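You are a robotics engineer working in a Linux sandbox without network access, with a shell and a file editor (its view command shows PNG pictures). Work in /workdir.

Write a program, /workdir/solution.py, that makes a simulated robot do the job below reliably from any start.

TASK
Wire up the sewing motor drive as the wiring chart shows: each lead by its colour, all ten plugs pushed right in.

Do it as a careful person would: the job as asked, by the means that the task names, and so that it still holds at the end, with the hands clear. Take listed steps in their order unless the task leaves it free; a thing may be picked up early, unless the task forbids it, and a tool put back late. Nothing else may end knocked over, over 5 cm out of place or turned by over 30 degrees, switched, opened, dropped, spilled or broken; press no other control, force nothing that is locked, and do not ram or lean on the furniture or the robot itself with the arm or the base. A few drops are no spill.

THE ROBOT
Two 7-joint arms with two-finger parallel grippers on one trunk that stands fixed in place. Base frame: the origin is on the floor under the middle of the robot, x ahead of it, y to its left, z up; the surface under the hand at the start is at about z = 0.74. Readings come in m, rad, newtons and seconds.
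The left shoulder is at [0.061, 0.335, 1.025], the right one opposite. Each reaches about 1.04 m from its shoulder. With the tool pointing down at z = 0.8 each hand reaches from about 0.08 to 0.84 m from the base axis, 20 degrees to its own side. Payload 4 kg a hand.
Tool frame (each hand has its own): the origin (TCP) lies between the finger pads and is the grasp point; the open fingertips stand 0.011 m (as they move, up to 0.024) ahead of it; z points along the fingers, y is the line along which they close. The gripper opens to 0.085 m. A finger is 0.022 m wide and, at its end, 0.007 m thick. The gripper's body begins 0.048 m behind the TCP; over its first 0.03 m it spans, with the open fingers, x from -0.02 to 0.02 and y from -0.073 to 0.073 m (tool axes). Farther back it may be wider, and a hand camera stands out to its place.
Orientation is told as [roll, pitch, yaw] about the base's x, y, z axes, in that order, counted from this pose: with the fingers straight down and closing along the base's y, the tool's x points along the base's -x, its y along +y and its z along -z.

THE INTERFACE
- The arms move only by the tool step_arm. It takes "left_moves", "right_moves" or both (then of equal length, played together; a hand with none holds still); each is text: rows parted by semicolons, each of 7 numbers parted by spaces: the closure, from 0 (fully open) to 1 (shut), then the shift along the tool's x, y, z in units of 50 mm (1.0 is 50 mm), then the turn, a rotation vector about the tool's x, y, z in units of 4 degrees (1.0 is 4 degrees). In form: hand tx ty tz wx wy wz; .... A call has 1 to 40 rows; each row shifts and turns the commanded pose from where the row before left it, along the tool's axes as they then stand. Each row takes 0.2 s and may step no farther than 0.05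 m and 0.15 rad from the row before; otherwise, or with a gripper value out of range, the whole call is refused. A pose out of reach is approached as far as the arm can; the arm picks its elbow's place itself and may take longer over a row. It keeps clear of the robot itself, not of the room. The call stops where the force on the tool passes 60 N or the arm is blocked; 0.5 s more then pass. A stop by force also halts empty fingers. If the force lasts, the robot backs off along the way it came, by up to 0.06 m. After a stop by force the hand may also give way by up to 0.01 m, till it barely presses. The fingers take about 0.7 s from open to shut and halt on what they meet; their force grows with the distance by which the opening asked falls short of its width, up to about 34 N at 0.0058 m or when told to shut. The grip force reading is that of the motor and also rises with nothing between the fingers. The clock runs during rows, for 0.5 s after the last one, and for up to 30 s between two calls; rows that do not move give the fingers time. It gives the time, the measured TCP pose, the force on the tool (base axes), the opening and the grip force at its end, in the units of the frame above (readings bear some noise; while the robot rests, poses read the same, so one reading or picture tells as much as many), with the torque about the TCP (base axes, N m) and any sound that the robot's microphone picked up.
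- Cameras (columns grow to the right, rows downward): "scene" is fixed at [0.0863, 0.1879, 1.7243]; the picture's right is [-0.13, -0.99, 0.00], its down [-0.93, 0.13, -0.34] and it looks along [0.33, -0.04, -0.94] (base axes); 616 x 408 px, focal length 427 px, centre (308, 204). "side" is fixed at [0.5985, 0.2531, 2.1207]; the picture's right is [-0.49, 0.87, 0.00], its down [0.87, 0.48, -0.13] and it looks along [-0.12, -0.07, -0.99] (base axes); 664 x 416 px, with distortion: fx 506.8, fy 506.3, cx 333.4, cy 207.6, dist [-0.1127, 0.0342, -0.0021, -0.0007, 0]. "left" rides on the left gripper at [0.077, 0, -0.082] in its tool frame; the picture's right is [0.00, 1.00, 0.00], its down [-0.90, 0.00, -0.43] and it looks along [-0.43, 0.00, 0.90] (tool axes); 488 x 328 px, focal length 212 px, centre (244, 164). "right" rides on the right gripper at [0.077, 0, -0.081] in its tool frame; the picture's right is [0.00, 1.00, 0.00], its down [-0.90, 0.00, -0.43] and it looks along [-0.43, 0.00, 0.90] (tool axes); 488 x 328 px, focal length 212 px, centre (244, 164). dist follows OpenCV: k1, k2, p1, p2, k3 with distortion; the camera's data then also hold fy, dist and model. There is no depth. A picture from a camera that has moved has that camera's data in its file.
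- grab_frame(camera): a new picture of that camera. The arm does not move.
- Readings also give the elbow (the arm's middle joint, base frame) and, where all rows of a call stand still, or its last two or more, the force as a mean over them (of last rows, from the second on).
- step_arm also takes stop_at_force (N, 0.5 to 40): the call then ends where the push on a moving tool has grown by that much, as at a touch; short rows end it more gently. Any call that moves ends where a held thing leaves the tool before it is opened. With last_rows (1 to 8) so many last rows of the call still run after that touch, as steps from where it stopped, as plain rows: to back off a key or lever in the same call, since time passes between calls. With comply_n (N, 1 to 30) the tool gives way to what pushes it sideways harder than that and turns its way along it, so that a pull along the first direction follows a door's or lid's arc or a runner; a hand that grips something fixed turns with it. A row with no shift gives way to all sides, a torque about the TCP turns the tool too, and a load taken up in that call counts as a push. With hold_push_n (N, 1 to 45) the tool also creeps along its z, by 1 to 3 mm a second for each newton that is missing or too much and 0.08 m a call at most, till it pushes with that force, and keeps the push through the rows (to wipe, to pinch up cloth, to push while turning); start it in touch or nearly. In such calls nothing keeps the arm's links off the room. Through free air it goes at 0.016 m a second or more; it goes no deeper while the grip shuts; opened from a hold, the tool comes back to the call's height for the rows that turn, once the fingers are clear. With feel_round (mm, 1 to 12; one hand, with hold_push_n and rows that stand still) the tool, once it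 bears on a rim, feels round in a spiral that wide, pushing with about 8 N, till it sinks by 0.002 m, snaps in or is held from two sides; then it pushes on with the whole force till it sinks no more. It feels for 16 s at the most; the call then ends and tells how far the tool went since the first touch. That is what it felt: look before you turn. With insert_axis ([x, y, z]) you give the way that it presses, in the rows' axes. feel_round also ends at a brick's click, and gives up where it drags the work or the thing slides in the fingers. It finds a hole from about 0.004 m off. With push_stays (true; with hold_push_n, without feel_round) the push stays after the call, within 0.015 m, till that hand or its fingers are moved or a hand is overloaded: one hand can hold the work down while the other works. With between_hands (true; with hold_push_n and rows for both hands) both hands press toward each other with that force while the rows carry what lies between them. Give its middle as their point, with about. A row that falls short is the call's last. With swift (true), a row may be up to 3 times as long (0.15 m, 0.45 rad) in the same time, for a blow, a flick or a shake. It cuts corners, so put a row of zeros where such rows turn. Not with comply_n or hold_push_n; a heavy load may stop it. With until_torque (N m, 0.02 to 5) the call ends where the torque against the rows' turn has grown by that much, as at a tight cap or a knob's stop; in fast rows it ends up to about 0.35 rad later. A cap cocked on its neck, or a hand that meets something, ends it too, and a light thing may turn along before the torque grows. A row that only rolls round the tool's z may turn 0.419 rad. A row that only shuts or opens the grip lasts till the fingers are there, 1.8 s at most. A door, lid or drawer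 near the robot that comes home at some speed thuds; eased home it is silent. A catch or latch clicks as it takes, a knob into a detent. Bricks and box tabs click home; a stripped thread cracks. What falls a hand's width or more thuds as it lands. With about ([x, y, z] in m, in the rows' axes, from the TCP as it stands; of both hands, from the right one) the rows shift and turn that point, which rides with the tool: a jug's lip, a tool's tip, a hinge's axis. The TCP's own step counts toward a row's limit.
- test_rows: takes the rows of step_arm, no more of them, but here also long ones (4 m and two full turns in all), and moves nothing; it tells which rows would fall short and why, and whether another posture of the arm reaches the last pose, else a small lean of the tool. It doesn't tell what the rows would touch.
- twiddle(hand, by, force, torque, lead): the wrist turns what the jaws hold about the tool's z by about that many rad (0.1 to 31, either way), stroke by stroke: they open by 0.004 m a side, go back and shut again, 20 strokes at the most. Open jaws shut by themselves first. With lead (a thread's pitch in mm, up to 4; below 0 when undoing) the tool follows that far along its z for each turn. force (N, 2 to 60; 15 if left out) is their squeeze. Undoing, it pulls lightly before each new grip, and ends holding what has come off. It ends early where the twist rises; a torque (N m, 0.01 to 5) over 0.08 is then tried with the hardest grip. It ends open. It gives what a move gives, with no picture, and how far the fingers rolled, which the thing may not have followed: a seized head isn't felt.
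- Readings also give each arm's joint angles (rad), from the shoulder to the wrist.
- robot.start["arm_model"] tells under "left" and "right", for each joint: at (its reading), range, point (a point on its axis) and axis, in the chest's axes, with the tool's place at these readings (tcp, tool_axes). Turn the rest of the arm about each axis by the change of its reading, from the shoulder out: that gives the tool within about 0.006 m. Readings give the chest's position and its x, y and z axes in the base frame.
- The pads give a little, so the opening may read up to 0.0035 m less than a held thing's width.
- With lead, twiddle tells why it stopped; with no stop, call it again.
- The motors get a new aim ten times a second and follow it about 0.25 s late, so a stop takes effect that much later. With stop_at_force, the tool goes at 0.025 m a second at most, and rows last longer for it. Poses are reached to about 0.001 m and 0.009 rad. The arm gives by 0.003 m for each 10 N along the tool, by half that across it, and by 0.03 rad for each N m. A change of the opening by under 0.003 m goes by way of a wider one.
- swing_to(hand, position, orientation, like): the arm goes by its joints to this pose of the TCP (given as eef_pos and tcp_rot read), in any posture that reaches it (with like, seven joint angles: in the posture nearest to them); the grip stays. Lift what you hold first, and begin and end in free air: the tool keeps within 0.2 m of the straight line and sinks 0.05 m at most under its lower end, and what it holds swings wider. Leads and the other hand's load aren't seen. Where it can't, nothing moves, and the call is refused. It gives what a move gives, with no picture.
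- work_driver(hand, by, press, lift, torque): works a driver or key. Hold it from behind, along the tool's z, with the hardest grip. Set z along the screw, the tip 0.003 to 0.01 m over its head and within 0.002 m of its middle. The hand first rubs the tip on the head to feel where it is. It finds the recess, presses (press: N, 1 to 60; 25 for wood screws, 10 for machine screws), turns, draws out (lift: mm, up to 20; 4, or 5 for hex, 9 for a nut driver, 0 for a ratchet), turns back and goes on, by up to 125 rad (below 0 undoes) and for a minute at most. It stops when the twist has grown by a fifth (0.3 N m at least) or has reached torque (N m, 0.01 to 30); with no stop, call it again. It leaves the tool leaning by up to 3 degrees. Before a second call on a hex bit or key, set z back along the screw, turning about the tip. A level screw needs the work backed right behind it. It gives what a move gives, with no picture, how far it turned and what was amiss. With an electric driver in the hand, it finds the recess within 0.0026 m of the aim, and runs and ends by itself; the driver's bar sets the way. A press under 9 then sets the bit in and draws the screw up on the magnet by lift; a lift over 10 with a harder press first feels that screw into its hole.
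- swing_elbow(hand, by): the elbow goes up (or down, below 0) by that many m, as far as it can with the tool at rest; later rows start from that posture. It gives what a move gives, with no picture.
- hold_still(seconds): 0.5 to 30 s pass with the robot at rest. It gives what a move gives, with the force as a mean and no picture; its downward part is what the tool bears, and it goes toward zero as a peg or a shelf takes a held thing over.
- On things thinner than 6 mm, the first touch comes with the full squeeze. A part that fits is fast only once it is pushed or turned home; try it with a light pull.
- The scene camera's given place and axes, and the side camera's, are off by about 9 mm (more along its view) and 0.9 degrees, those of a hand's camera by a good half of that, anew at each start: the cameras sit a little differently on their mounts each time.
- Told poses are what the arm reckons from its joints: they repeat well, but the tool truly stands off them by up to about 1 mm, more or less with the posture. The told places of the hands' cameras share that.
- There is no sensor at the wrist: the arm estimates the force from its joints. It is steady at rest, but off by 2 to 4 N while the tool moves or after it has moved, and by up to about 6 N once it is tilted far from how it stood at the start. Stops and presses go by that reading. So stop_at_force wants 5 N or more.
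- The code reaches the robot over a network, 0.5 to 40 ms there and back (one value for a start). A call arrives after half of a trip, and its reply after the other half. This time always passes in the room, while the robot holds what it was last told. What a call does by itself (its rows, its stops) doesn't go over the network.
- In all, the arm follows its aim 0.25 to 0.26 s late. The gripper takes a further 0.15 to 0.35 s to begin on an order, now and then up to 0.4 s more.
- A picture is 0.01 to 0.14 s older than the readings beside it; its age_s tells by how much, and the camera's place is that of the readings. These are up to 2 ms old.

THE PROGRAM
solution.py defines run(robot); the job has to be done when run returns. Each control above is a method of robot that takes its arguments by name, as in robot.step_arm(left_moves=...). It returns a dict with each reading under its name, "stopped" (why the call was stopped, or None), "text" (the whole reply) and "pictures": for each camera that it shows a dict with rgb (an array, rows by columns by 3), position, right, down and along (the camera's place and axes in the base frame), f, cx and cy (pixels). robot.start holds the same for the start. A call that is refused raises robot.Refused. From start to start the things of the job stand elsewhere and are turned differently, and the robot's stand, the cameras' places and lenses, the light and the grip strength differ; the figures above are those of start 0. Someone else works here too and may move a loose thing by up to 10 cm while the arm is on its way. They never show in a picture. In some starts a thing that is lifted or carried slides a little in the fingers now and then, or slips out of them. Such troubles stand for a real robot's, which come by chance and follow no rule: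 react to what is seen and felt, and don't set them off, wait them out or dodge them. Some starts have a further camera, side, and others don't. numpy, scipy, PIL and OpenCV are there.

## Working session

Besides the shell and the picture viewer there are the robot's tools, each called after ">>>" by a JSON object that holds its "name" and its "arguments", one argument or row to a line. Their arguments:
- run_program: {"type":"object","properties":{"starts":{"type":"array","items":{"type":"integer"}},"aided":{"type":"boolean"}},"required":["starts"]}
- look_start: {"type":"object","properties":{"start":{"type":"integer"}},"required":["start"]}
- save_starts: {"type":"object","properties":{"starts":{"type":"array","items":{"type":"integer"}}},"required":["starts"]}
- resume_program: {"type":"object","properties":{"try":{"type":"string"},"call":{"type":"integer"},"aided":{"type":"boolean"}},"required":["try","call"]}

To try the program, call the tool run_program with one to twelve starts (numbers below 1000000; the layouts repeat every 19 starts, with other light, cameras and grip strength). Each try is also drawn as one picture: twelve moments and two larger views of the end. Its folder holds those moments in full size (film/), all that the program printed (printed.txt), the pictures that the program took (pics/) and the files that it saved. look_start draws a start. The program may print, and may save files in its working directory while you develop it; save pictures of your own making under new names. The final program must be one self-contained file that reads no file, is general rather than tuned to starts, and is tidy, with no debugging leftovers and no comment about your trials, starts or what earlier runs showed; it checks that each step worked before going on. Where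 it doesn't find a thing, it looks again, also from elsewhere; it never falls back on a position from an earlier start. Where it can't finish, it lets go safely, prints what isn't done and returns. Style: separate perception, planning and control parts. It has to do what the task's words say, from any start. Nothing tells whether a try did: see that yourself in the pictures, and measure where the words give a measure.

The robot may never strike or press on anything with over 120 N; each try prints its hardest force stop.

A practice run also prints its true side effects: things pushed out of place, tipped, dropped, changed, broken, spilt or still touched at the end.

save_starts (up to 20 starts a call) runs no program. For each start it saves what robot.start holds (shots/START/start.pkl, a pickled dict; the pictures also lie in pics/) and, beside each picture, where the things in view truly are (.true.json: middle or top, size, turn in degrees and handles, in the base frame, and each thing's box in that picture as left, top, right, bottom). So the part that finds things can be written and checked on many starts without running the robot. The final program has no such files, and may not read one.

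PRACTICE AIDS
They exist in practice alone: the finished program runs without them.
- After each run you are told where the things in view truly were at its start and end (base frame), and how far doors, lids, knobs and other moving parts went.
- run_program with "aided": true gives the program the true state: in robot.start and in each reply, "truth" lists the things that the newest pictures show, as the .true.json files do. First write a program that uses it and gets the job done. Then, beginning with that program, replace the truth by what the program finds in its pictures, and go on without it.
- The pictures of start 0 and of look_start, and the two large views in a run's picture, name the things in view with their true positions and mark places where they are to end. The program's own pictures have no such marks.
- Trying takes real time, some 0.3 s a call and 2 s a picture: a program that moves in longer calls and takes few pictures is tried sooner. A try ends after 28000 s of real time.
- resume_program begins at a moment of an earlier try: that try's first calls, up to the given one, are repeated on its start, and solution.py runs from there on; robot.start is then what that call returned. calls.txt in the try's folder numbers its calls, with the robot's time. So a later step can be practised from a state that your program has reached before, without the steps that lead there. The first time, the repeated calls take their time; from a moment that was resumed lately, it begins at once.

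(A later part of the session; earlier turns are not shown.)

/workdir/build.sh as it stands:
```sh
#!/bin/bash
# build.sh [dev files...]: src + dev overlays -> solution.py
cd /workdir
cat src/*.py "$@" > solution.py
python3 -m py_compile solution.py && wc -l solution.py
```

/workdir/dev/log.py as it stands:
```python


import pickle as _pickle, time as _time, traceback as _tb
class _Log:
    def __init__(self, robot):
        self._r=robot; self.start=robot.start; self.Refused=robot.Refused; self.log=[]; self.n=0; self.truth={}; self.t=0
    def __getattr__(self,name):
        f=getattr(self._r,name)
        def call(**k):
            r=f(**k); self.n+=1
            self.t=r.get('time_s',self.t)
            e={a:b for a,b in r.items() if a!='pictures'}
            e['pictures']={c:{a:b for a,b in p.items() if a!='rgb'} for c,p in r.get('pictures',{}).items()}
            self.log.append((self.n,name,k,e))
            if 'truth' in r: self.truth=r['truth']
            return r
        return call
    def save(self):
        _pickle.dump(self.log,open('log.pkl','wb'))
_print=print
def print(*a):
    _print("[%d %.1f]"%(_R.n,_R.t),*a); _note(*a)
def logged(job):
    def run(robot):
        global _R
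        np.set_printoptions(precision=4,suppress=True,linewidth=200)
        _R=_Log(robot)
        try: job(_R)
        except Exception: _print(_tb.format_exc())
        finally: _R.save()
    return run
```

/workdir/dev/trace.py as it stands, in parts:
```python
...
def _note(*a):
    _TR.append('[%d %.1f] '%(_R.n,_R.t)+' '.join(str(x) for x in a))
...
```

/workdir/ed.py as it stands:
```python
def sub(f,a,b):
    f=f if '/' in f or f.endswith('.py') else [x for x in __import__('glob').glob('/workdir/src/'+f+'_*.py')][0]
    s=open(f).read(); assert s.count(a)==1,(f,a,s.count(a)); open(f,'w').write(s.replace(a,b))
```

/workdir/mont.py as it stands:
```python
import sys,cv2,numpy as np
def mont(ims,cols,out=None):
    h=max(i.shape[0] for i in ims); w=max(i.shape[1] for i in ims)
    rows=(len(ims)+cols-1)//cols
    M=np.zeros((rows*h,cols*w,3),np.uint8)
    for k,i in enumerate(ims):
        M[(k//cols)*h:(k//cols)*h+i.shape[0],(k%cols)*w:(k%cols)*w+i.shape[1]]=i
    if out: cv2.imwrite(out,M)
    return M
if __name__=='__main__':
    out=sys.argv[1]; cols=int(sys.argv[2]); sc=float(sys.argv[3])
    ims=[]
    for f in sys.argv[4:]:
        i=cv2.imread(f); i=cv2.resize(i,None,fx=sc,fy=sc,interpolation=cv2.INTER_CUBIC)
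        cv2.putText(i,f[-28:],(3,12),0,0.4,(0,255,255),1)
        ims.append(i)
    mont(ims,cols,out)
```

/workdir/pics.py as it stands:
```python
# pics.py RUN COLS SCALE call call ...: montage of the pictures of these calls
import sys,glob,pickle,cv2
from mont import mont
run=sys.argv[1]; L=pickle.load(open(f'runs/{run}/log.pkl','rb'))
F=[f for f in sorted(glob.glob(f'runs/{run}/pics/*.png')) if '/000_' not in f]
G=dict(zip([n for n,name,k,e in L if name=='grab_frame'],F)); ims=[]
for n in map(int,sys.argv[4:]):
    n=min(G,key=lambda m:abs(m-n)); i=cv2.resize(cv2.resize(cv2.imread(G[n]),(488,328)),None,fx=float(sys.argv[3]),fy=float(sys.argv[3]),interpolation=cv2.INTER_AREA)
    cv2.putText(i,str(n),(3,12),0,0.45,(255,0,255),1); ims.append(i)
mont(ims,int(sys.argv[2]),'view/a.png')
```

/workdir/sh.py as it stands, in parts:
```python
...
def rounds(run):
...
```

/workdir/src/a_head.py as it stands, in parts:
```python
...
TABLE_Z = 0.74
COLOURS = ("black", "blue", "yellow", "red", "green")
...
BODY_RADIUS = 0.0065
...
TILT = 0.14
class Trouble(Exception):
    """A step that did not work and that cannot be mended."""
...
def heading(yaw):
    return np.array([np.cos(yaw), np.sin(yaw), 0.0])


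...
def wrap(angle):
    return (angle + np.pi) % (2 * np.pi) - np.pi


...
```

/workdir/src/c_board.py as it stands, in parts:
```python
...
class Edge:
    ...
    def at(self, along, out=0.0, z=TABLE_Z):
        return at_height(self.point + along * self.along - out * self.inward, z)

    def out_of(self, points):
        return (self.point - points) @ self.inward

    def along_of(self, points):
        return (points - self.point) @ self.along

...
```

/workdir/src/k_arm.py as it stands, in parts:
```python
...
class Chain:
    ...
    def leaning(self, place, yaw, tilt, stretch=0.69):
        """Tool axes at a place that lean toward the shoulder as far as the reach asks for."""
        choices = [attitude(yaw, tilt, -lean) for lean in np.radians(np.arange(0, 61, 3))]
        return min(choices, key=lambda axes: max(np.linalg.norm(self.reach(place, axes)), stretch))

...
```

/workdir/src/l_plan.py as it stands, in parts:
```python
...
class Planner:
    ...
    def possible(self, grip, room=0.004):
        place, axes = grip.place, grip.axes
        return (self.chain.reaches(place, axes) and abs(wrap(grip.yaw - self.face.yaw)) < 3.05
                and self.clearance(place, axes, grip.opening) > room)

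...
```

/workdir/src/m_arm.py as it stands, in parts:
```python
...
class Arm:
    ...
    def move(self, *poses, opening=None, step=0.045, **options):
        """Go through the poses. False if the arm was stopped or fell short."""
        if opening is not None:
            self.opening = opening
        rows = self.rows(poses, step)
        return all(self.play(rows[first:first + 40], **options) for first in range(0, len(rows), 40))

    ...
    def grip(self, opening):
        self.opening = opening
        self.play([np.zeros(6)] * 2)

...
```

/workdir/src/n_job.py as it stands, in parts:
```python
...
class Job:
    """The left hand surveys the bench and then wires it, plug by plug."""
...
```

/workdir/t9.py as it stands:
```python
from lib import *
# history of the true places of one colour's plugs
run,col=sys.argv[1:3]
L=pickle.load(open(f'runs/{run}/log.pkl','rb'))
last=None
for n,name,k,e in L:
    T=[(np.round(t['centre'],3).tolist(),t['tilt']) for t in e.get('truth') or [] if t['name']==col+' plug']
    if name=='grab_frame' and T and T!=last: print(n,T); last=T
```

>>> {"name": "run_program", "arguments": {
  "starts": [8,10,14,15,16,17,18,9],
  "aided": true
}}

```text
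start 8: the program ran to its end; ended at 534 s after 315 calls; force stops 0; side effects: none; picture: runs/018_start8/film.png
truly, at the start (base frame, m): black lead middle [0.465, -0.058, 0.742]; black plug middle [0.451, 0.129, 0.746], turned -171.0 degrees; black plug middle [0.478, -0.244, 0.746], turned -169.0 degrees; yellow lead middle [0.412, -0.008, 0.742]; yellow plug middle [0.403, 0.178, 0.746], turned -173.0 degrees; yellow plug middle [0.421, -0.195, 0.746], turned -171.0 degrees; blue lead middle [0.518, 0.103, 0.742]; blue plug middle [0.514, 0.29, 0.746], turned -174.0 degrees; blue plug middle [0.523, -0.084, 0.746], turned -172.0 degrees; red lead middle [0.348, 0.155, 0.742]; red plug middle [0.376, 0.339, 0.746], turned 177.0 degrees; red plug middle [0.32, -0.03, 0.746], turned 177.0 degrees; green lead middle [0.447, 0.091, 0.742]; green plug middle [0.454, 0.28, 0.746], turned -177.0 degrees; green plug middle [0.44, -0.097, 0.746], turned -176.0 degrees; case lid middle [0.55, -0.405, 0.776], turned -180.0 degrees
truly, at the end (base frame, m): black lead middle [0.449, 0.221, 0.76]; black plug middle [0.542, 0.14, 0.782], turned -90.0 degrees; black plug middle [0.542, 0.293, 0.782], turned 70.0 degrees; yellow lead middle [0.454, 0.009, 0.76]; yellow plug middle [0.542, -0.087, 0.782], turned -93.0 degrees; yellow plug middle [0.542, 0.1, 0.782], turned 85.0 degrees; blue lead middle [0.449, 0.136, 0.758]; blue plug middle [0.542, 0.213, 0.782], turned 92.0 degrees; blue plug middle [0.542, 0.06, 0.782], turned 87.0 degrees; red lead middle [0.452, -0.067, 0.76]; red plug middle [0.542, -0.159, 0.782], turned -94.0 degrees; red plug middle [0.542, 0.02, 0.782], turned 89.0 degrees; green lead middle [0.454, -0.111, 0.759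]; green plug middle [0.544, -0.207, 0.782], turned -98.0 degrees; green plug middle [0.544, -0.02, 0.782], turned 84.0 degrees; red button tube middle [0.332, -0.55, 0.762], turned -90.0 degrees
[315 533.7] filled 10

start 10: the program ran to its end; ended at 547 s after 342 calls; force stops 0; side effects: sd black lead a on the floor; picture: runs/018_start10/film.png
truly, at the start (base frame, m): black lead middle [0.496, -0.023, 0.747]; black plug middle [0.385, 0.094, 0.749], turned 174.0 degrees; black plug middle [0.51, -0.199, 0.746], turned 176.0 degrees; yellow lead middle [0.398, -0.054, 0.742]; yellow plug middle [0.391, 0.132, 0.746], turned -78.0 degrees; yellow plug middle [0.401, -0.241, 0.746], turned -173.0 degrees; blue lead middle [0.519, 0.065, 0.743]; blue plug middle [0.53, 0.25, 0.746], turned -18.0 degrees; blue plug middle [0.542, -0.119, 0.747], turned 168.0 degrees; red lead middle [0.378, 0.065, 0.742]; red plug middle [0.382, 0.251, 0.746], turned -174.0 degrees; red plug middle [0.375, -0.122, 0.746], turned -175.0 degrees; green lead middle [0.422, 0.105, 0.742]; green plug middle [0.422, 0.294, 0.746], turned -175.0 degrees; green plug middle [0.423, -0.084, 0.746], turned -173.0 degrees; case lid middle [0.55, -0.405, 0.776], turned -180.0 degrees
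truly, at the end (base frame, m): black lead middle [0.284, 0.114, 0.027]; black plug middle [0.229, 0.051, 0.007], turned -84.0 degrees; black plug middle [0.156, 0.103, 0.053], turned -68.0 degrees; yellow lead middle [0.453, 0.008, 0.761]; yellow plug middle [0.542, -0.087, 0.782], turned -94.0 degrees; yellow plug middle [0.541, 0.1, 0.783], turned 101.0 degrees; blue lead middle [0.451, 0.131, 0.761]; blue plug middle [0.542, 0.213, 0.781], turned 87.0 degrees; blue plug middle [0.542, 0.06, 0.782], turned 93.0 degrees; red lead middle [0.452, -0.066, 0.762]; red plug middle [0.542, 0.02, 0.782], turned -93.0 degrees; red plug middle [0.542, -0.159, 0.782], turned 77.0 degrees; green lead middle [0.454, -0.112, 0.76]; green plug middle [0.544, -0.02, 0.782], turned -93.0 degrees; green plug middle [0.544, -0.207, 0.782], turned 79.0 degrees; red button tube middle [0.332, -0.55, 0.762], turned -90.0 degrees
[342 547.0] filled 8

start 14: the program ran to its end; ended at 597 s after 342 calls; force stops 0; side effects: none; picture: runs/018_start14/film.png
truly, at the start (base frame, m): black lead middle [0.439, -0.077, 0.742]; black plug middle [0.491, 0.102, 0.746], turned 174.0 degrees; black plug middle [0.394, -0.258, 0.746], turned 178.0 degrees; yellow lead middle [0.307, -0.016, 0.742]; yellow plug middle [0.266, 0.166, 0.746], turned -164.0 degrees; yellow plug middle [0.345, -0.199, 0.746], turned -161.0 degrees; blue lead middle [0.457, 0.155, 0.743]; blue plug middle [0.437, 0.341, 0.746], turned 1.0 degrees; blue plug middle [0.492, -0.028, 0.747], turned 177.0 degrees; red lead middle [0.342, 0.139, 0.743]; red plug middle [0.375, 0.323, 0.746], turned -43.0 degrees; red plug middle [0.296, -0.043, 0.747], turned 134.0 degrees; green lead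 middle [0.385, 0.057, 0.742]; green plug middle [0.4, 0.245, 0.746], turned -180.0 degrees; green plug middle [0.37, -0.131, 0.746], turned -178.0 degrees; case lid middle [0.5, -0.405, 0.776], turned -180.0 degrees
truly, at the end (base frame, m): black lead middle [0.399, 0.22, 0.76]; black plug middle [0.492, 0.14, 0.782], turned -86.0 degrees; black plug middle [0.492, 0.293, 0.782], turned 86.0 degrees; yellow lead middle [0.403, 0.009, 0.762]; yellow plug middle [0.492, -0.087, 0.782], turned -92.0 degrees; yellow plug middle [0.492, 0.1, 0.782], turned -80.0 degrees; blue lead middle [0.4, 0.137, 0.758]; blue plug middle [0.492, 0.213, 0.782], turned -96.0 degrees; blue plug middle [0.492, 0.06, 0.782], turned 8.0 degrees; red lead middle [0.402, -0.068, 0.76]; red plug middle [0.492, -0.159, 0.782], turned -89.0 degrees; red plug middle [0.492, 0.02, 0.782], turned 75.0 degrees; green lead middle [0.414, -0.13, 0.767]; green plug middle [0.494, -0.207, 0.782], turned -88.0 degrees; green plug middle [0.494, -0.02, 0.782], turned -20.0 degrees; red button tube middle [0.282, -0.55, 0.762], turned -90.0 degrees
[342 596.7] filled 10

start 15: the program ran to its end; ended at 641 s after 381 calls; force stops 0; side effects: none; picture: runs/018_start15/film.png
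truly, at the start (base frame, m): black lead middle [0.455, -0.012, 0.742]; black plug middle [0.458, 0.174, 0.746], turned -178.0 degrees; black plug middle [0.455, -0.199, 0.746], turned -174.0 degrees; yellow lead middle [0.355, 0.004, 0.742]; yellow plug middle [0.392, 0.187, 0.746], turned 173.0 degrees; yellow plug middle [0.317, -0.179, 0.746], turned 174.0 degrees; blue lead middle [0.502, 0.064, 0.742]; blue plug middle [0.521, 0.25, 0.746], turned 179.0 degrees; blue plug middle [0.484, -0.122, 0.746], turned -179.0 degrees; red lead middle [0.367, 0.153, 0.742]; red plug middle [0.412, 0.334, 0.746], turned 172.0 degrees; red plug middle [0.322, -0.029, 0.746], turned 172.0 degrees; green lead middle [0.432, 0.05, 0.742]; green plug middle [0.449, 0.239, 0.746], turned 177.0 degrees; green plug middle [0.416, -0.138, 0.746], turned -178.0 degrees; case lid middle [0.55, -0.405, 0.776], turned -180.0 degrees
truly, at the end (base frame, m): black lead middle [0.45, 0.22, 0.76]; black plug middle [0.542, 0.14, 0.782], turned 90.0 degrees; black plug middle [0.542, 0.293, 0.782], turned 82.0 degrees; yellow lead middle [0.452, 0.007, 0.766]; yellow plug middle [0.542, -0.087, 0.782], turned -92.0 degrees; yellow plug middle [0.542, 0.1, 0.782], turned 73.0 degrees; blue lead middle [0.451, 0.138, 0.758]; blue plug middle [0.542, 0.06, 0.781], turned -127.0 degrees; blue plug middle [0.542, 0.213, 0.782], turned 34.0 degrees; red lead middle [0.453, -0.069, 0.76]; red plug middle [0.542, -0.159, 0.782], turned -90.0 degrees; red plug middle [0.542, 0.02, 0.782], turned -67.0 degrees; green lead middle [0.466, -0.134, 0.767]; green plug middle [0.544, -0.207, 0.782], turned -90.0 degrees; green plug middle [0.544, -0.02, 0.782], turned 80.0 degrees; red button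 tube middle [0.332, -0.55, 0.762], turned -90.0 degrees
[381 641.1] filled 10

start 16: the program ran to its end; ended at 636 s after 392 calls; force stops 0; side effects: none; picture: runs/018_start16/film.png
truly, at the start (base frame, m): black lead middle [0.509, -0.038, 0.742]; black plug middle [0.512, 0.149, 0.746], turned -176.0 degrees; black plug middle [0.505, -0.225, 0.746], turned -175.0 degrees; yellow lead middle [0.414, -0.008, 0.742]; yellow plug middle [0.394, 0.178, 0.746], turned -169.0 degrees; yellow plug middle [0.435, -0.193, 0.746], turned -168.0 degrees; blue lead middle [0.485, 0.19, 0.742]; blue plug middle [0.48, 0.377, 0.746], turned -174.0 degrees; blue plug middle [0.491, 0.004, 0.746], turned -172.0 degrees; red lead middle [0.35, 0.103, 0.742]; red plug middle [0.338, 0.289, 0.746], turned -171.0 degrees; red plug middle [0.363, -0.084, 0.746], turned -171.0 degrees; green lead middle [0.42, 0.173, 0.742]; green plug middle [0.411, 0.361, 0.746], turned -172.0 degrees; green plug middle [0.428, -0.016, 0.746], turned -173.0 degrees; case lid middle [0.55, -0.355, 0.776], turned -180.0 degrees
truly, at the end (base frame, m): black lead middle [0.45, 0.267, 0.757]; black plug middle [0.542, 0.19, 0.782], turned -124.0 degrees; black plug middle [0.542, 0.343, 0.782], turned 66.0 degrees; yellow lead middle [0.458, 0.073, 0.759]; yellow plug middle [0.542, -0.037, 0.782], turned -90.0 degrees; yellow plug middle [0.542, 0.15, 0.781], turned -72.0 degrees; blue lead middle [0.459, 0.154, 0.759]; blue plug middle [0.542, 0.11, 0.781], turned -95.0 degrees; blue plug middle [0.542, 0.263, 0.782], turned -78.0 degrees; red lead middle [0.452, -0.018, 0.76]; red plug middle [0.542, -0.109, 0.782], turned -93.0 degrees; red plug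 middle [0.542, 0.07, 0.782], turned -82.0 degrees; green lead middle [0.454, -0.062, 0.759]; green plug middle [0.544, -0.157, 0.782], turned -93.0 degrees; green plug middle [0.544, 0.03, 0.782], turned -78.0 degrees; red button tube middle [0.332, -0.5, 0.762], turned -90.0 degrees
[392 636.2] filled 10

start 17: the program ran to its end; ended at 562 s after 332 calls; force stops 0; side effects: none; picture: runs/018_start17/film.png
truly, at the start (base frame, m): black lead middle [0.44, -0.038, 0.744]; black plug middle [0.471, 0.146, 0.749], turned 46.0 degrees; black plug middle [0.413, -0.223, 0.746], turned 177.0 degrees; yellow lead middle [0.345, 0.01, 0.742]; yellow plug middle [0.334, 0.196, 0.746], turned -172.0 degrees; yellow plug middle [0.356, -0.176, 0.746], turned -169.0 degrees; blue lead middle [0.463, 0.16, 0.742]; blue plug middle [0.459, 0.347, 0.746], turned -173.0 degrees; blue plug middle [0.464, -0.027, 0.746], turned -176.0 degrees; red lead middle [0.307, 0.088, 0.742]; red plug middle [0.31, 0.275, 0.746], turned -175.0 degrees; red plug middle [0.304, -0.098, 0.746], turned -175.0 degrees; green lead middle [0.399, 0.206, 0.742]; green plug middle [0.414, 0.395, 0.746], turned -180.0 degrees; green plug middle [0.384, 0.018, 0.746], turned -178.0 degrees; case lid middle [0.5, -0.355, 0.776], turned -180.0 degrees
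truly, at the end (base frame, m): black lead middle [0.399, 0.27, 0.759]; black plug middle [0.492, 0.19, 0.782], turned -90.0 degrees; black plug middle [0.492, 0.343, 0.782], turned -94.0 degrees; yellow lead middle [0.403, 0.057, 0.76]; yellow plug middle [0.492, -0.037, 0.782], turned -95.0 degrees; yellow plug middle [0.492, 0.15, 0.782], turned -89.0 degrees; blue lead middle [0.4, 0.189, 0.759]; blue plug middle [0.492, 0.11, 0.782], turned 104.0 degrees; blue plug middle [0.492, 0.263, 0.782], turned 49.0 degrees; red lead middle [0.402, -0.016, 0.763]; red plug middle [0.492, 0.07, 0.782], turned 95.0 degrees; red plug middle [0.492, -0.109, 0.782], turned 89.0 degrees; green lead middle [0.404, -0.061, 0.76]; green plug middle [0.494, -0.157, 0.782], turned -91.0 degrees; green plug middle [0.494, 0.03, 0.782], turned 99.0 degrees; red button tube middle [0.282, -0.5, 0.762], turned -90.0 degrees
[332 561.6] filled 10

start 18: the program ran to its end; ended at 639 s after 383 calls; force stops 0; side effects: none; picture: runs/018_start18/film.png
truly, at the start (base frame, m): black lead middle [0.478, -0.086, 0.749]; black plug middle [0.462, 0.1, 0.746], turned -177.0 degrees; black plug middle [0.498, -0.271, 0.746], turned 8.0 degrees; yellow lead middle [0.475, -0.084, 0.746]; yellow plug middle [0.5, 0.101, 0.746], turned -7.0 degrees; yellow plug middle [0.442, -0.267, 0.746], turned 166.0 degrees; blue lead middle [0.486, 0.017, 0.744]; blue plug middle [0.483, 0.203, 0.746], turned 9.0 degrees; blue plug middle [0.476, -0.167, 0.747], turned 166.0 degrees; red lead middle [0.351, 0.196, 0.742]; red plug middle [0.396, 0.377, 0.746], turned 172.0 degrees; red plug middle [0.307, 0.014, 0.746], turned 173.0 degrees; green lead middle [0.392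, 0.105, 0.742]; green plug middle [0.357, 0.29, 0.747], turned 30.0 degrees; green plug middle [0.425, -0.081, 0.746], turned -164.0 degrees; case lid middle [0.55, -0.405, 0.776], turned -180.0 degrees
truly, at the end (base frame, m): black lead middle [0.451, 0.215, 0.763]; black plug middle [0.542, 0.293, 0.782], turned 90.0 degrees; black plug middle [0.542, 0.14, 0.782], turned 91.0 degrees; yellow lead middle [0.457, 0.009, 0.762]; yellow plug middle [0.542, -0.087, 0.782], turned 87.0 degrees; yellow plug middle [0.542, 0.1, 0.782], turned -94.0 degrees; blue lead middle [0.452, 0.14, 0.765]; blue plug middle [0.542, 0.213, 0.782], turned 99.0 degrees; blue plug middle [0.542, 0.06, 0.783], turned 154.0 degrees; red lead middle [0.452, -0.069, 0.761]; red plug middle [0.542, -0.159, 0.782], turned -91.0 degrees; red plug middle [0.542, 0.02, 0.782], turned 67.0 degrees; green lead middle [0.451, -0.111, 0.77]; green plug middle [0.544, -0.02, 0.782], turned 90.0 degrees; green plug middle [0.544, -0.207, 0.782], turned 90.0 degrees; red button tube middle [0.332, -0.55, 0.762], turned -90.0 degrees
[383 638.7] filled 10

start 9: the program ran to its end; ended at 550 s after 330 calls; force stops 0; side effects: none; picture: runs/018_start9/film.png
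truly, at the start (base frame, m): black lead middle [0.525, -0.068, 0.742]; black plug middle [0.528, 0.119, 0.746], turned -176.0 degrees; black plug middle [0.52, -0.255, 0.746], turned -177.0 degrees; yellow lead middle [0.372, -0.032, 0.742]; yellow plug middle [0.321, 0.147, 0.746], turned -159.0 degrees; yellow plug middle [0.424, -0.212, 0.746], turned -157.0 degrees; blue lead middle [0.49, -0.001, 0.744]; blue plug middle [0.489, 0.183, 0.746], turned 3.0 degrees; blue plug middle [0.433, -0.17, 0.747], turned 128.0 degrees; red lead middle [0.382, 0.181, 0.742]; red plug middle [0.392, 0.368, 0.746], turned -177.0 degrees; red plug middle [0.373, -0.005, 0.746], turned -177.0 degrees; green lead middle [0.472, 0.068, 0.742]; green plug middle [0.46, 0.257, 0.746], turned -172.0 degrees; green plug middle [0.482, -0.12, 0.746], turned -11.0 degrees; brown darning wool middle [0.332, -0.4, 0.761], turned -90.0 degrees
truly, at the end (base frame, m): black lead middle [0.45, 0.22, 0.758]; black plug middle [0.542, 0.14, 0.782], turned -101.0 degrees; black plug middle [0.542, 0.293, 0.782], turned 80.0 degrees; yellow lead middle [0.454, 0.009, 0.759]; yellow plug middle [0.542, -0.087, 0.782], turned -94.0 degrees; yellow plug middle [0.542, 0.1, 0.782], turned 74.0 degrees; blue lead middle [0.45, 0.141, 0.758]; blue plug middle [0.542, 0.06, 0.782], turned -88.0 degrees; blue plug middle [0.542, 0.213, 0.782], turned -77.0 degrees; red lead middle [0.451, -0.069, 0.763]; red plug middle [0.542, -0.159, 0.782], turned -91.0 degrees; red plug middle [0.542, 0.02, 0.781], turned -76.0 degrees; green lead middle [0.454, -0.112, 0.759]; green plug middle [0.544, -0.207, 0.782], turned -95.0 degrees; green plug middle [0.544, -0.02, 0.782], turned -49.0 degrees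; red button tube middle [0.332, -0.55, 0.762], turned -90.0 degrees
[330 550.4] filled 10
```

```bash
cd /workdir; cp -r src old/v2; cat > sq.py <<'E'
# only the rounds that were not plain successes, and the tails' places
import sys,re,glob,numpy as np
from sh import rounds
tails=[]
for a in sys.argv[1:]:
  for run in sorted(glob.glob('runs/'+a)):
    run=run[5:]; R=rounds(run); print(run,len(R),'rounds'); last=''
    for l in R:
        q=re.match(r'\d+ (\w+) (\d+) \[(\S+) (\S+)\]',l)
        if q and 'SNAP' in last and last.split()[1]==q[1]: tails.append(float(q[4]))
        if not re.search(r'\|pushed \S+ SNAP$',l) or re.search('SHORT|posture',l): print('  ',re.sub(r'\| ?\S* ?\[[^\]]*\] \d+ ','',l))
        last=l
print('tails out',np.sort(np.round(np.array(tails)*1000).astype(int)))
E
python3 sq.py '018*'; python3 t10.py '018*'
```

```text
018_start10 25 rounds
   22 blue 2 [0.2 0.025] 82 0.99 |z0.5 c- |drag r0.0 o0 yaw-0 t6 l0 gap11.5 cost1.20 out0.020  |touched [0.0015 0.0002 0.0008]
   33 blue 2 [0.2 0.042] 85 0.98 |z-0.5 c- |plug l-20 c0.35 0.041,0.200,85>0.091,0.200,108
   91 green 7 [0.242 0.133] 90 0.99 |z-0.5 c0.00 |pushed -4.5  |felt -0.1 SNAP
   137 yellow 4 [-0.261 0.025] -50 0.97 |z-0.5 c- |cable l0 c0.62 0.057,-0.230,-39>0.117,-0.140,-39
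   239 black 1 'unseen' |shift no grip
   243 black 1 'unseen' |shift no grip
   247 black 1 'unseen' |shift no grip
   251 black 1 'unseen' |shift no grip
   255 black 1 'unseen' |shift no grip
   259 black 1 'unseen' |shift no grip
   263 black 1 'unseen' |shift no grip
   267 black 1 'unseen' |shift no grip
   271 black 1 'unseen' |shift no grip
   275 black 1 'unseen' |shift no grip
   279 black 1 'unseen' |shift no grip
   283 black 1 'unseen' |shift no grip
   287 black 1 'unseen' |shift no grip
   pressed 4 0.0127 [-0.5 0.5 -0.2] [1.3 -0.4 -0.6] False
018_start14 12 rounds
   22 blue 2 [0.293 0.068] 92 0.98 |z0.5 c0.07 |pushed -7.6  |felt 0.3 SNAP
   49 blue 5 [-0.121 0.201] -104 0.97 |z-0.5 c1.12 |plug l0 c0.22 0.203,-0.122,-103>0.163,-0.052,-103
   150 green 10 'unseen' |cable l0 c0.04 0.241,-0.060,168>0.139,-0.184,-109
   165 green 10 [-0.081 0.096] 80 0.96 |z-2.5 c0.01 |pushed -13.3  |felt -9.2  |again -9.3  |again -6.8  |again -6.6  |again -1.1 SNAP
018_start15 15 rounds
   90 black 3 [-0.028 0.218] -97 0.8 |z-0.5 c1.07 |plug l0 c1.20 0.218,-0.028,-98>0.228,0.062,-120
   148 green 10 'unseen' |cable l0 c0.15 0.254,-0.057,168>0.145,-0.193,-109
   163 green 10 [-0.136 0.119] 130 0.98 |z-1.5 c- |plug l0 c0.38 0.119,-0.135,-52>0.109,0.015,-142
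   178 green 10 [0.006 0.106] 43 0.94 |z-7.5 c2.04 |cable l0 c0.56 0.133,-0.010,36>0.123,0.060,13
   193 green 10 [0.063 0.105] 53 0.97 |z-1.5 c1.91 |pushed -12.5  |felt -5.4  |again -4.8  |again 0.8 SNAP
   285 yellow 8 'unseen' |cable l0 c0.06 0.229,0.046,6>0.132,-0.058,71
018_start16 16 rounds
   22 black 1 [-0.275 0.053] -89 0.94 |z0.5 c- |plug l14 c0.24 0.050,-0.273,-90>0.090,-0.293,-90
   148 yellow 8 'unseen' |cable l0 c0.02 0.234,0.101,0>0.135,-0.011,71
   163 yellow 8 [-0.133 0.22] -94 0.97 |z-0.5 c2.29 |cable l0 c0.56 0.215,-0.097,-90>0.124,0.053,0
   178 yellow 8 [0.049 0.095] -10 0.95 |z-1.5 c2.38 |cable l0 c0.80 0.163,0.061,-18>0.163,0.131,-18
   193 yellow 8 [0.101 0.102] -17 0.85 |z-0.5 c2.77 |cable l0 c0.86 0.178,0.124,-28>0.178,0.204,-28
   208 yellow 8 [0.155 0.117] -34 0.66 |z-0.5 c2.66 |cable l0 c0.86 0.180,0.209,-48>0.170,0.189,-48
   266 green 10 [-0.266 0.2] -78 0.95 |z-0.5 c0.00 |pushed -13.0  |felt -0.7 SNAP
018_start17 12 rounds
   65 blue 2 [-0.077 0.042] -89 0.96 |z-0.5 c- |plug l20 c0.35 0.040,-0.077,-91>0.090,-0.087,-91
   123 green 7 [-0.033 0.123] -91 0.95 |z0.5 c0.00 |pushed -12.3  |felt -0.7 SNAP
   193 yellow 8 'unseen' |cable l0 c0.02 0.234,0.098,0>0.135,-0.011,71
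018_start18 15 rounds
   65 black 1 [0.032 0.15] 95 0.88 |z-0.5 c1.56 |plug l0 c0.79 0.148,0.038,94>0.087,-0.012,72
   148 blue 5 [-0.106 0.138] -64 0.99 |z-0.5 c9.80 |cable l0 c1.16 0.161,0.038,-87>0.101,0.058,-87
   163 blue 5 [-0.069 0.152] -69 0.99 |z-4.5 c3.90 |cable l0 c0.62 0.167,-0.029,-63>0.137,0.081,-18
   178 blue 5 [0.061 0.098] -12 0.96 |z-2.5 c1.61 |pushed -8.3  |felt -3.5  |again -3.7  |again 0.2 SNAP
   227 red 9 'unseen' |cable l0 c0.07 0.245,-0.029,0>0.140,-0.147,71
   260 green 7 [-0.102 0.169] -125 0.87 |z-0.5 c4.17 |cable l0 c2.00 0.191,0.100,12>0.111,0.010,12
   300 green 10 [-0.324 0.195] -76 0.95 |z-0.5 c0.04 |pushed -12.0  |felt -0.3 SNAP
018_start8 11 rounds
   22 blue 2 [0.242 0.04] 91 1.0 |z0.5 c- |plug l-20 c0.35 0.041,0.242,93>0.091,0.292,93
018_start9 12 rounds
   22 black 1 [-0.308 0.034] -91 0.98 |z0.5 c- |plug l20 c0.35 0.037,-0.308,-91>0.087,-0.309,-91
   234 red 9 'unseen' |cable l0 c0.05 0.242,-0.036,0>0.139,-0.146,71
tails out [122 126 138 159 160 173 175 183 185 187 187 193 195 196 198 199 200 201
 203 204 205 208 209 212 213 214 217 218 222 228 236 260]
```

```bash
cd /workdir && python3 sh.py 018_start10:0-240 | cut -c1-90; python3 t9.py 018_start10 black | head -20; python3 pics.py 018_start10 3 0.85 20 48 76 91 119 137
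```

```text
018_start10
  22 blue 2 [0.2 0.025] 82 0.99 |z0.5 c- |drag r0.0 o0 yaw-0 t6 l0 gap11.5 cost1.20 out0.0
  33 blue 2 [0.2 0.042] 85 0.98 |z-0.5 c- |plug l-20 c0.35 0.041,0.200,85>0.091,0.200,108
  48 blue 2 [0.2 0.092] 107 0.99 |z0.5 c0.00 | [-4.4 1.1 19.8] 93 |pushed 0.6 SNAP
  73 blue 5 [-0.117 0.196] -96 0.98 |z-0.5 c0.63 |S [-5.6 0.5 21.1] 90 |pushed 1.2 SNAP
  91 green 7 [0.242 0.133] 90 0.99 |z-0.5 c0.00 | [-7.5 0.3 19.7] 96 |pushed -4.5  |felt -
  119 green 10 [-0.327 0.175] -74 0.97 |z-0.5 c0.00 | [-3.3 -0.3 19.7] 90 |pushed 2.2 SNAP
  137 yellow 4 [-0.261 0.025] -50 0.97 |z-0.5 c- |cable l0 c0.62 0.057,-0.230,-39>0.117,-0
  152 yellow 4 [-0.175 0.092] -55 0.98 |z-1.5 c0.00 | [-3.6 -0.1 18.6] 84 |pushed 0.1 SNAP
  177 yellow 8 [-0.228 0.159] -71 0.98 |z-0.5 c0.00 | [-2.6 0.7 19.6] 90 |pushed 1.1 SNAP
  195 red 6 [0.203 0.173] 87 0.98 |z0.5 c0.00 | [-3.2 0.1 18.7] 90 |pushed 0.7 SNAP
  221 red 9 [-0.312 0.126] -70 0.97 |z-0.5 c0.00 | [-1.4 -0.6 19.7] 90 |pushed 2.1 SNAP
  239 black 1 'unseen' |shift no grip
  pressed 4 0.0127 [-0.5 0.5 -0.2] [1.3 -0.4 -0.6] False
3 [([0.385, 0.094, 0.749], 82), ([0.51, -0.199, 0.746], 90)]
31 [([0.385, 0.094, 0.749], 82), ([0.51, -0.201, 0.747], 90)]
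46 [([0.385, 0.094, 0.749], 82), ([0.51, -0.193, 0.747], 90)]
66 [([0.242, 0.13, 0.534], 3), ([0.419, 0.062, 0.748], 85)]
71 [([0.242, 0.128, 0.534], 3), ([0.42, 0.062, 0.747], 87)]
84 [([0.242, 0.128, 0.534], 3), ([0.419, 0.062, 0.747], 87)]
110 [([0.229, 0.052, 0.007], 90), ([0.156, 0.103, 0.053], 89)]
340 [([0.229, 0.051, 0.007], 90), ([0.156, 0.103, 0.053], 89)]
```

View /workdir/view/a.png

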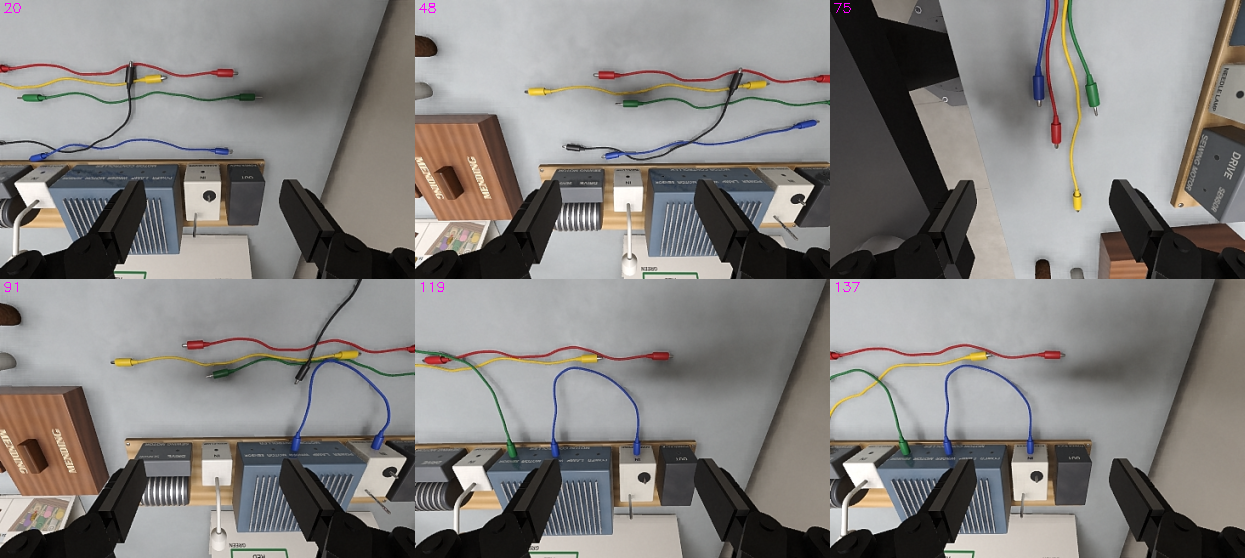

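```bash
cd /workdir && cat > dev/x.py <<'E'
_hoist=Job.hoist
VAR={
'A':(0.28,lambda a,o:[(a-.24,.15,.41,.8,.012),(a-.21,.15,.375,.8,.006),(a-.09,.165,.3,.8,.012),(a,.15,.21,.5,.015),(a+.02,.09,.11,.2,.02)]),
'C':(0.27,lambda a,o:[(a-.24,.15,.41,.8,.012),(a-.21,.15,.375,.8,.006),(a-.09,.16,.3,.9,.012),(a-.01,.15,.2,.9,.012),(a,.11,.09,.9,.012),(o,.08,.08,0,.01)]),
'D':(0.23,lambda a,o:[(a-.19,.13,.41,.6,.012),(a-.17,.13,.375,.6,.006),(a-.06,.13,.3,.5,.012),(a,.1,.2,.3,.012),(o,.07,.1,0,.012)]),
'E':(0.33,lambda a,o:[(a-.32,.15,.41,.8,.012),(a-.29,.155,.375,.8,.006),(a-.17,.175,.3,1.,.012),(a-.04,.17,.21,1.,.012),(max(o,a-.03),.12,.11,.8,.012),(o,.08,.09,0,.012)]),
}
def _xh(self,socket):
    if sum(s.filled for s in self.sockets)<8: return _hoist(self,socket)
    arm,face=self.arm,self.face; res=[]
    def go(along,out,h,yaw,step):
        p=face.at(along,out,TABLE_Z+h); return arm.move((p,arm.chain.leaning(p,face.yaw+yaw,TILT,0.65)),step=step)
    def tail(o):
        T=[]
        for cam in ('scene','left'):
            r=arm.robot.grab_frame(camera=cam)
            T=[t['centre'] for t in r['truth'] if t['name']==COLOURS[socket.colour]+' plug' and np.linalg.norm(t['centre']-arm.place)>0.05]
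            if T: break
        return T and [round(face.along_of(T[0])*1e3-o*1e3),round(face.out_of(T[0])*1e3),round((T[0][2]-TABLE_Z)*1e3)]
    for n in (2,4,6,7,4,7):
        o=face.along_of(self.sockets[n-1].place)
        for v,(lim,way) in VAR.items():
            if arm.width<BODY_RADIUS: raise Trouble('slipped')
            W=way(max(o,face.right+lim),o)
            go(np.clip(face.along_of(arm.place),-.1,.15),.14,.43,.8,.025)
            for w in W: go(*w)
            go(o,.05,.1,0,.02)
            res.append((v,n,tail(o))); _note('exp',*res[-1])
    raise Trouble('done')
Job.hoist=_xh
E
python3 - <<'E'
from ed import sub
sub('l','''            yaw = face.yaw + side * 1.9 + np.pi * (away @ heading(grip.yaw) < 0)
            resting = replace(grip, point=point, yaw=wrap(yaw), gap=0.003)
            if abs(wrap(resting.yaw - grip.yaw)) < 2.0 and self.possible(resting):
                return grip, resting
''','''            for angle in (1.9, 2.1, 2.3):
                yaw = face.yaw + side * angle + np.pi * (away @ heading(grip.yaw) < 0)
                resting = replace(grip, point=point, yaw=wrap(yaw), gap=0.003)
                if abs(resting.yaw - wrap(grip.yaw)) < 2.0 and self.possible(resting):
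                    return grip, resting
''')
E
./build.sh dev/log.py dev/trace.py dev/x.py
```

```text
1356 solution.py
```

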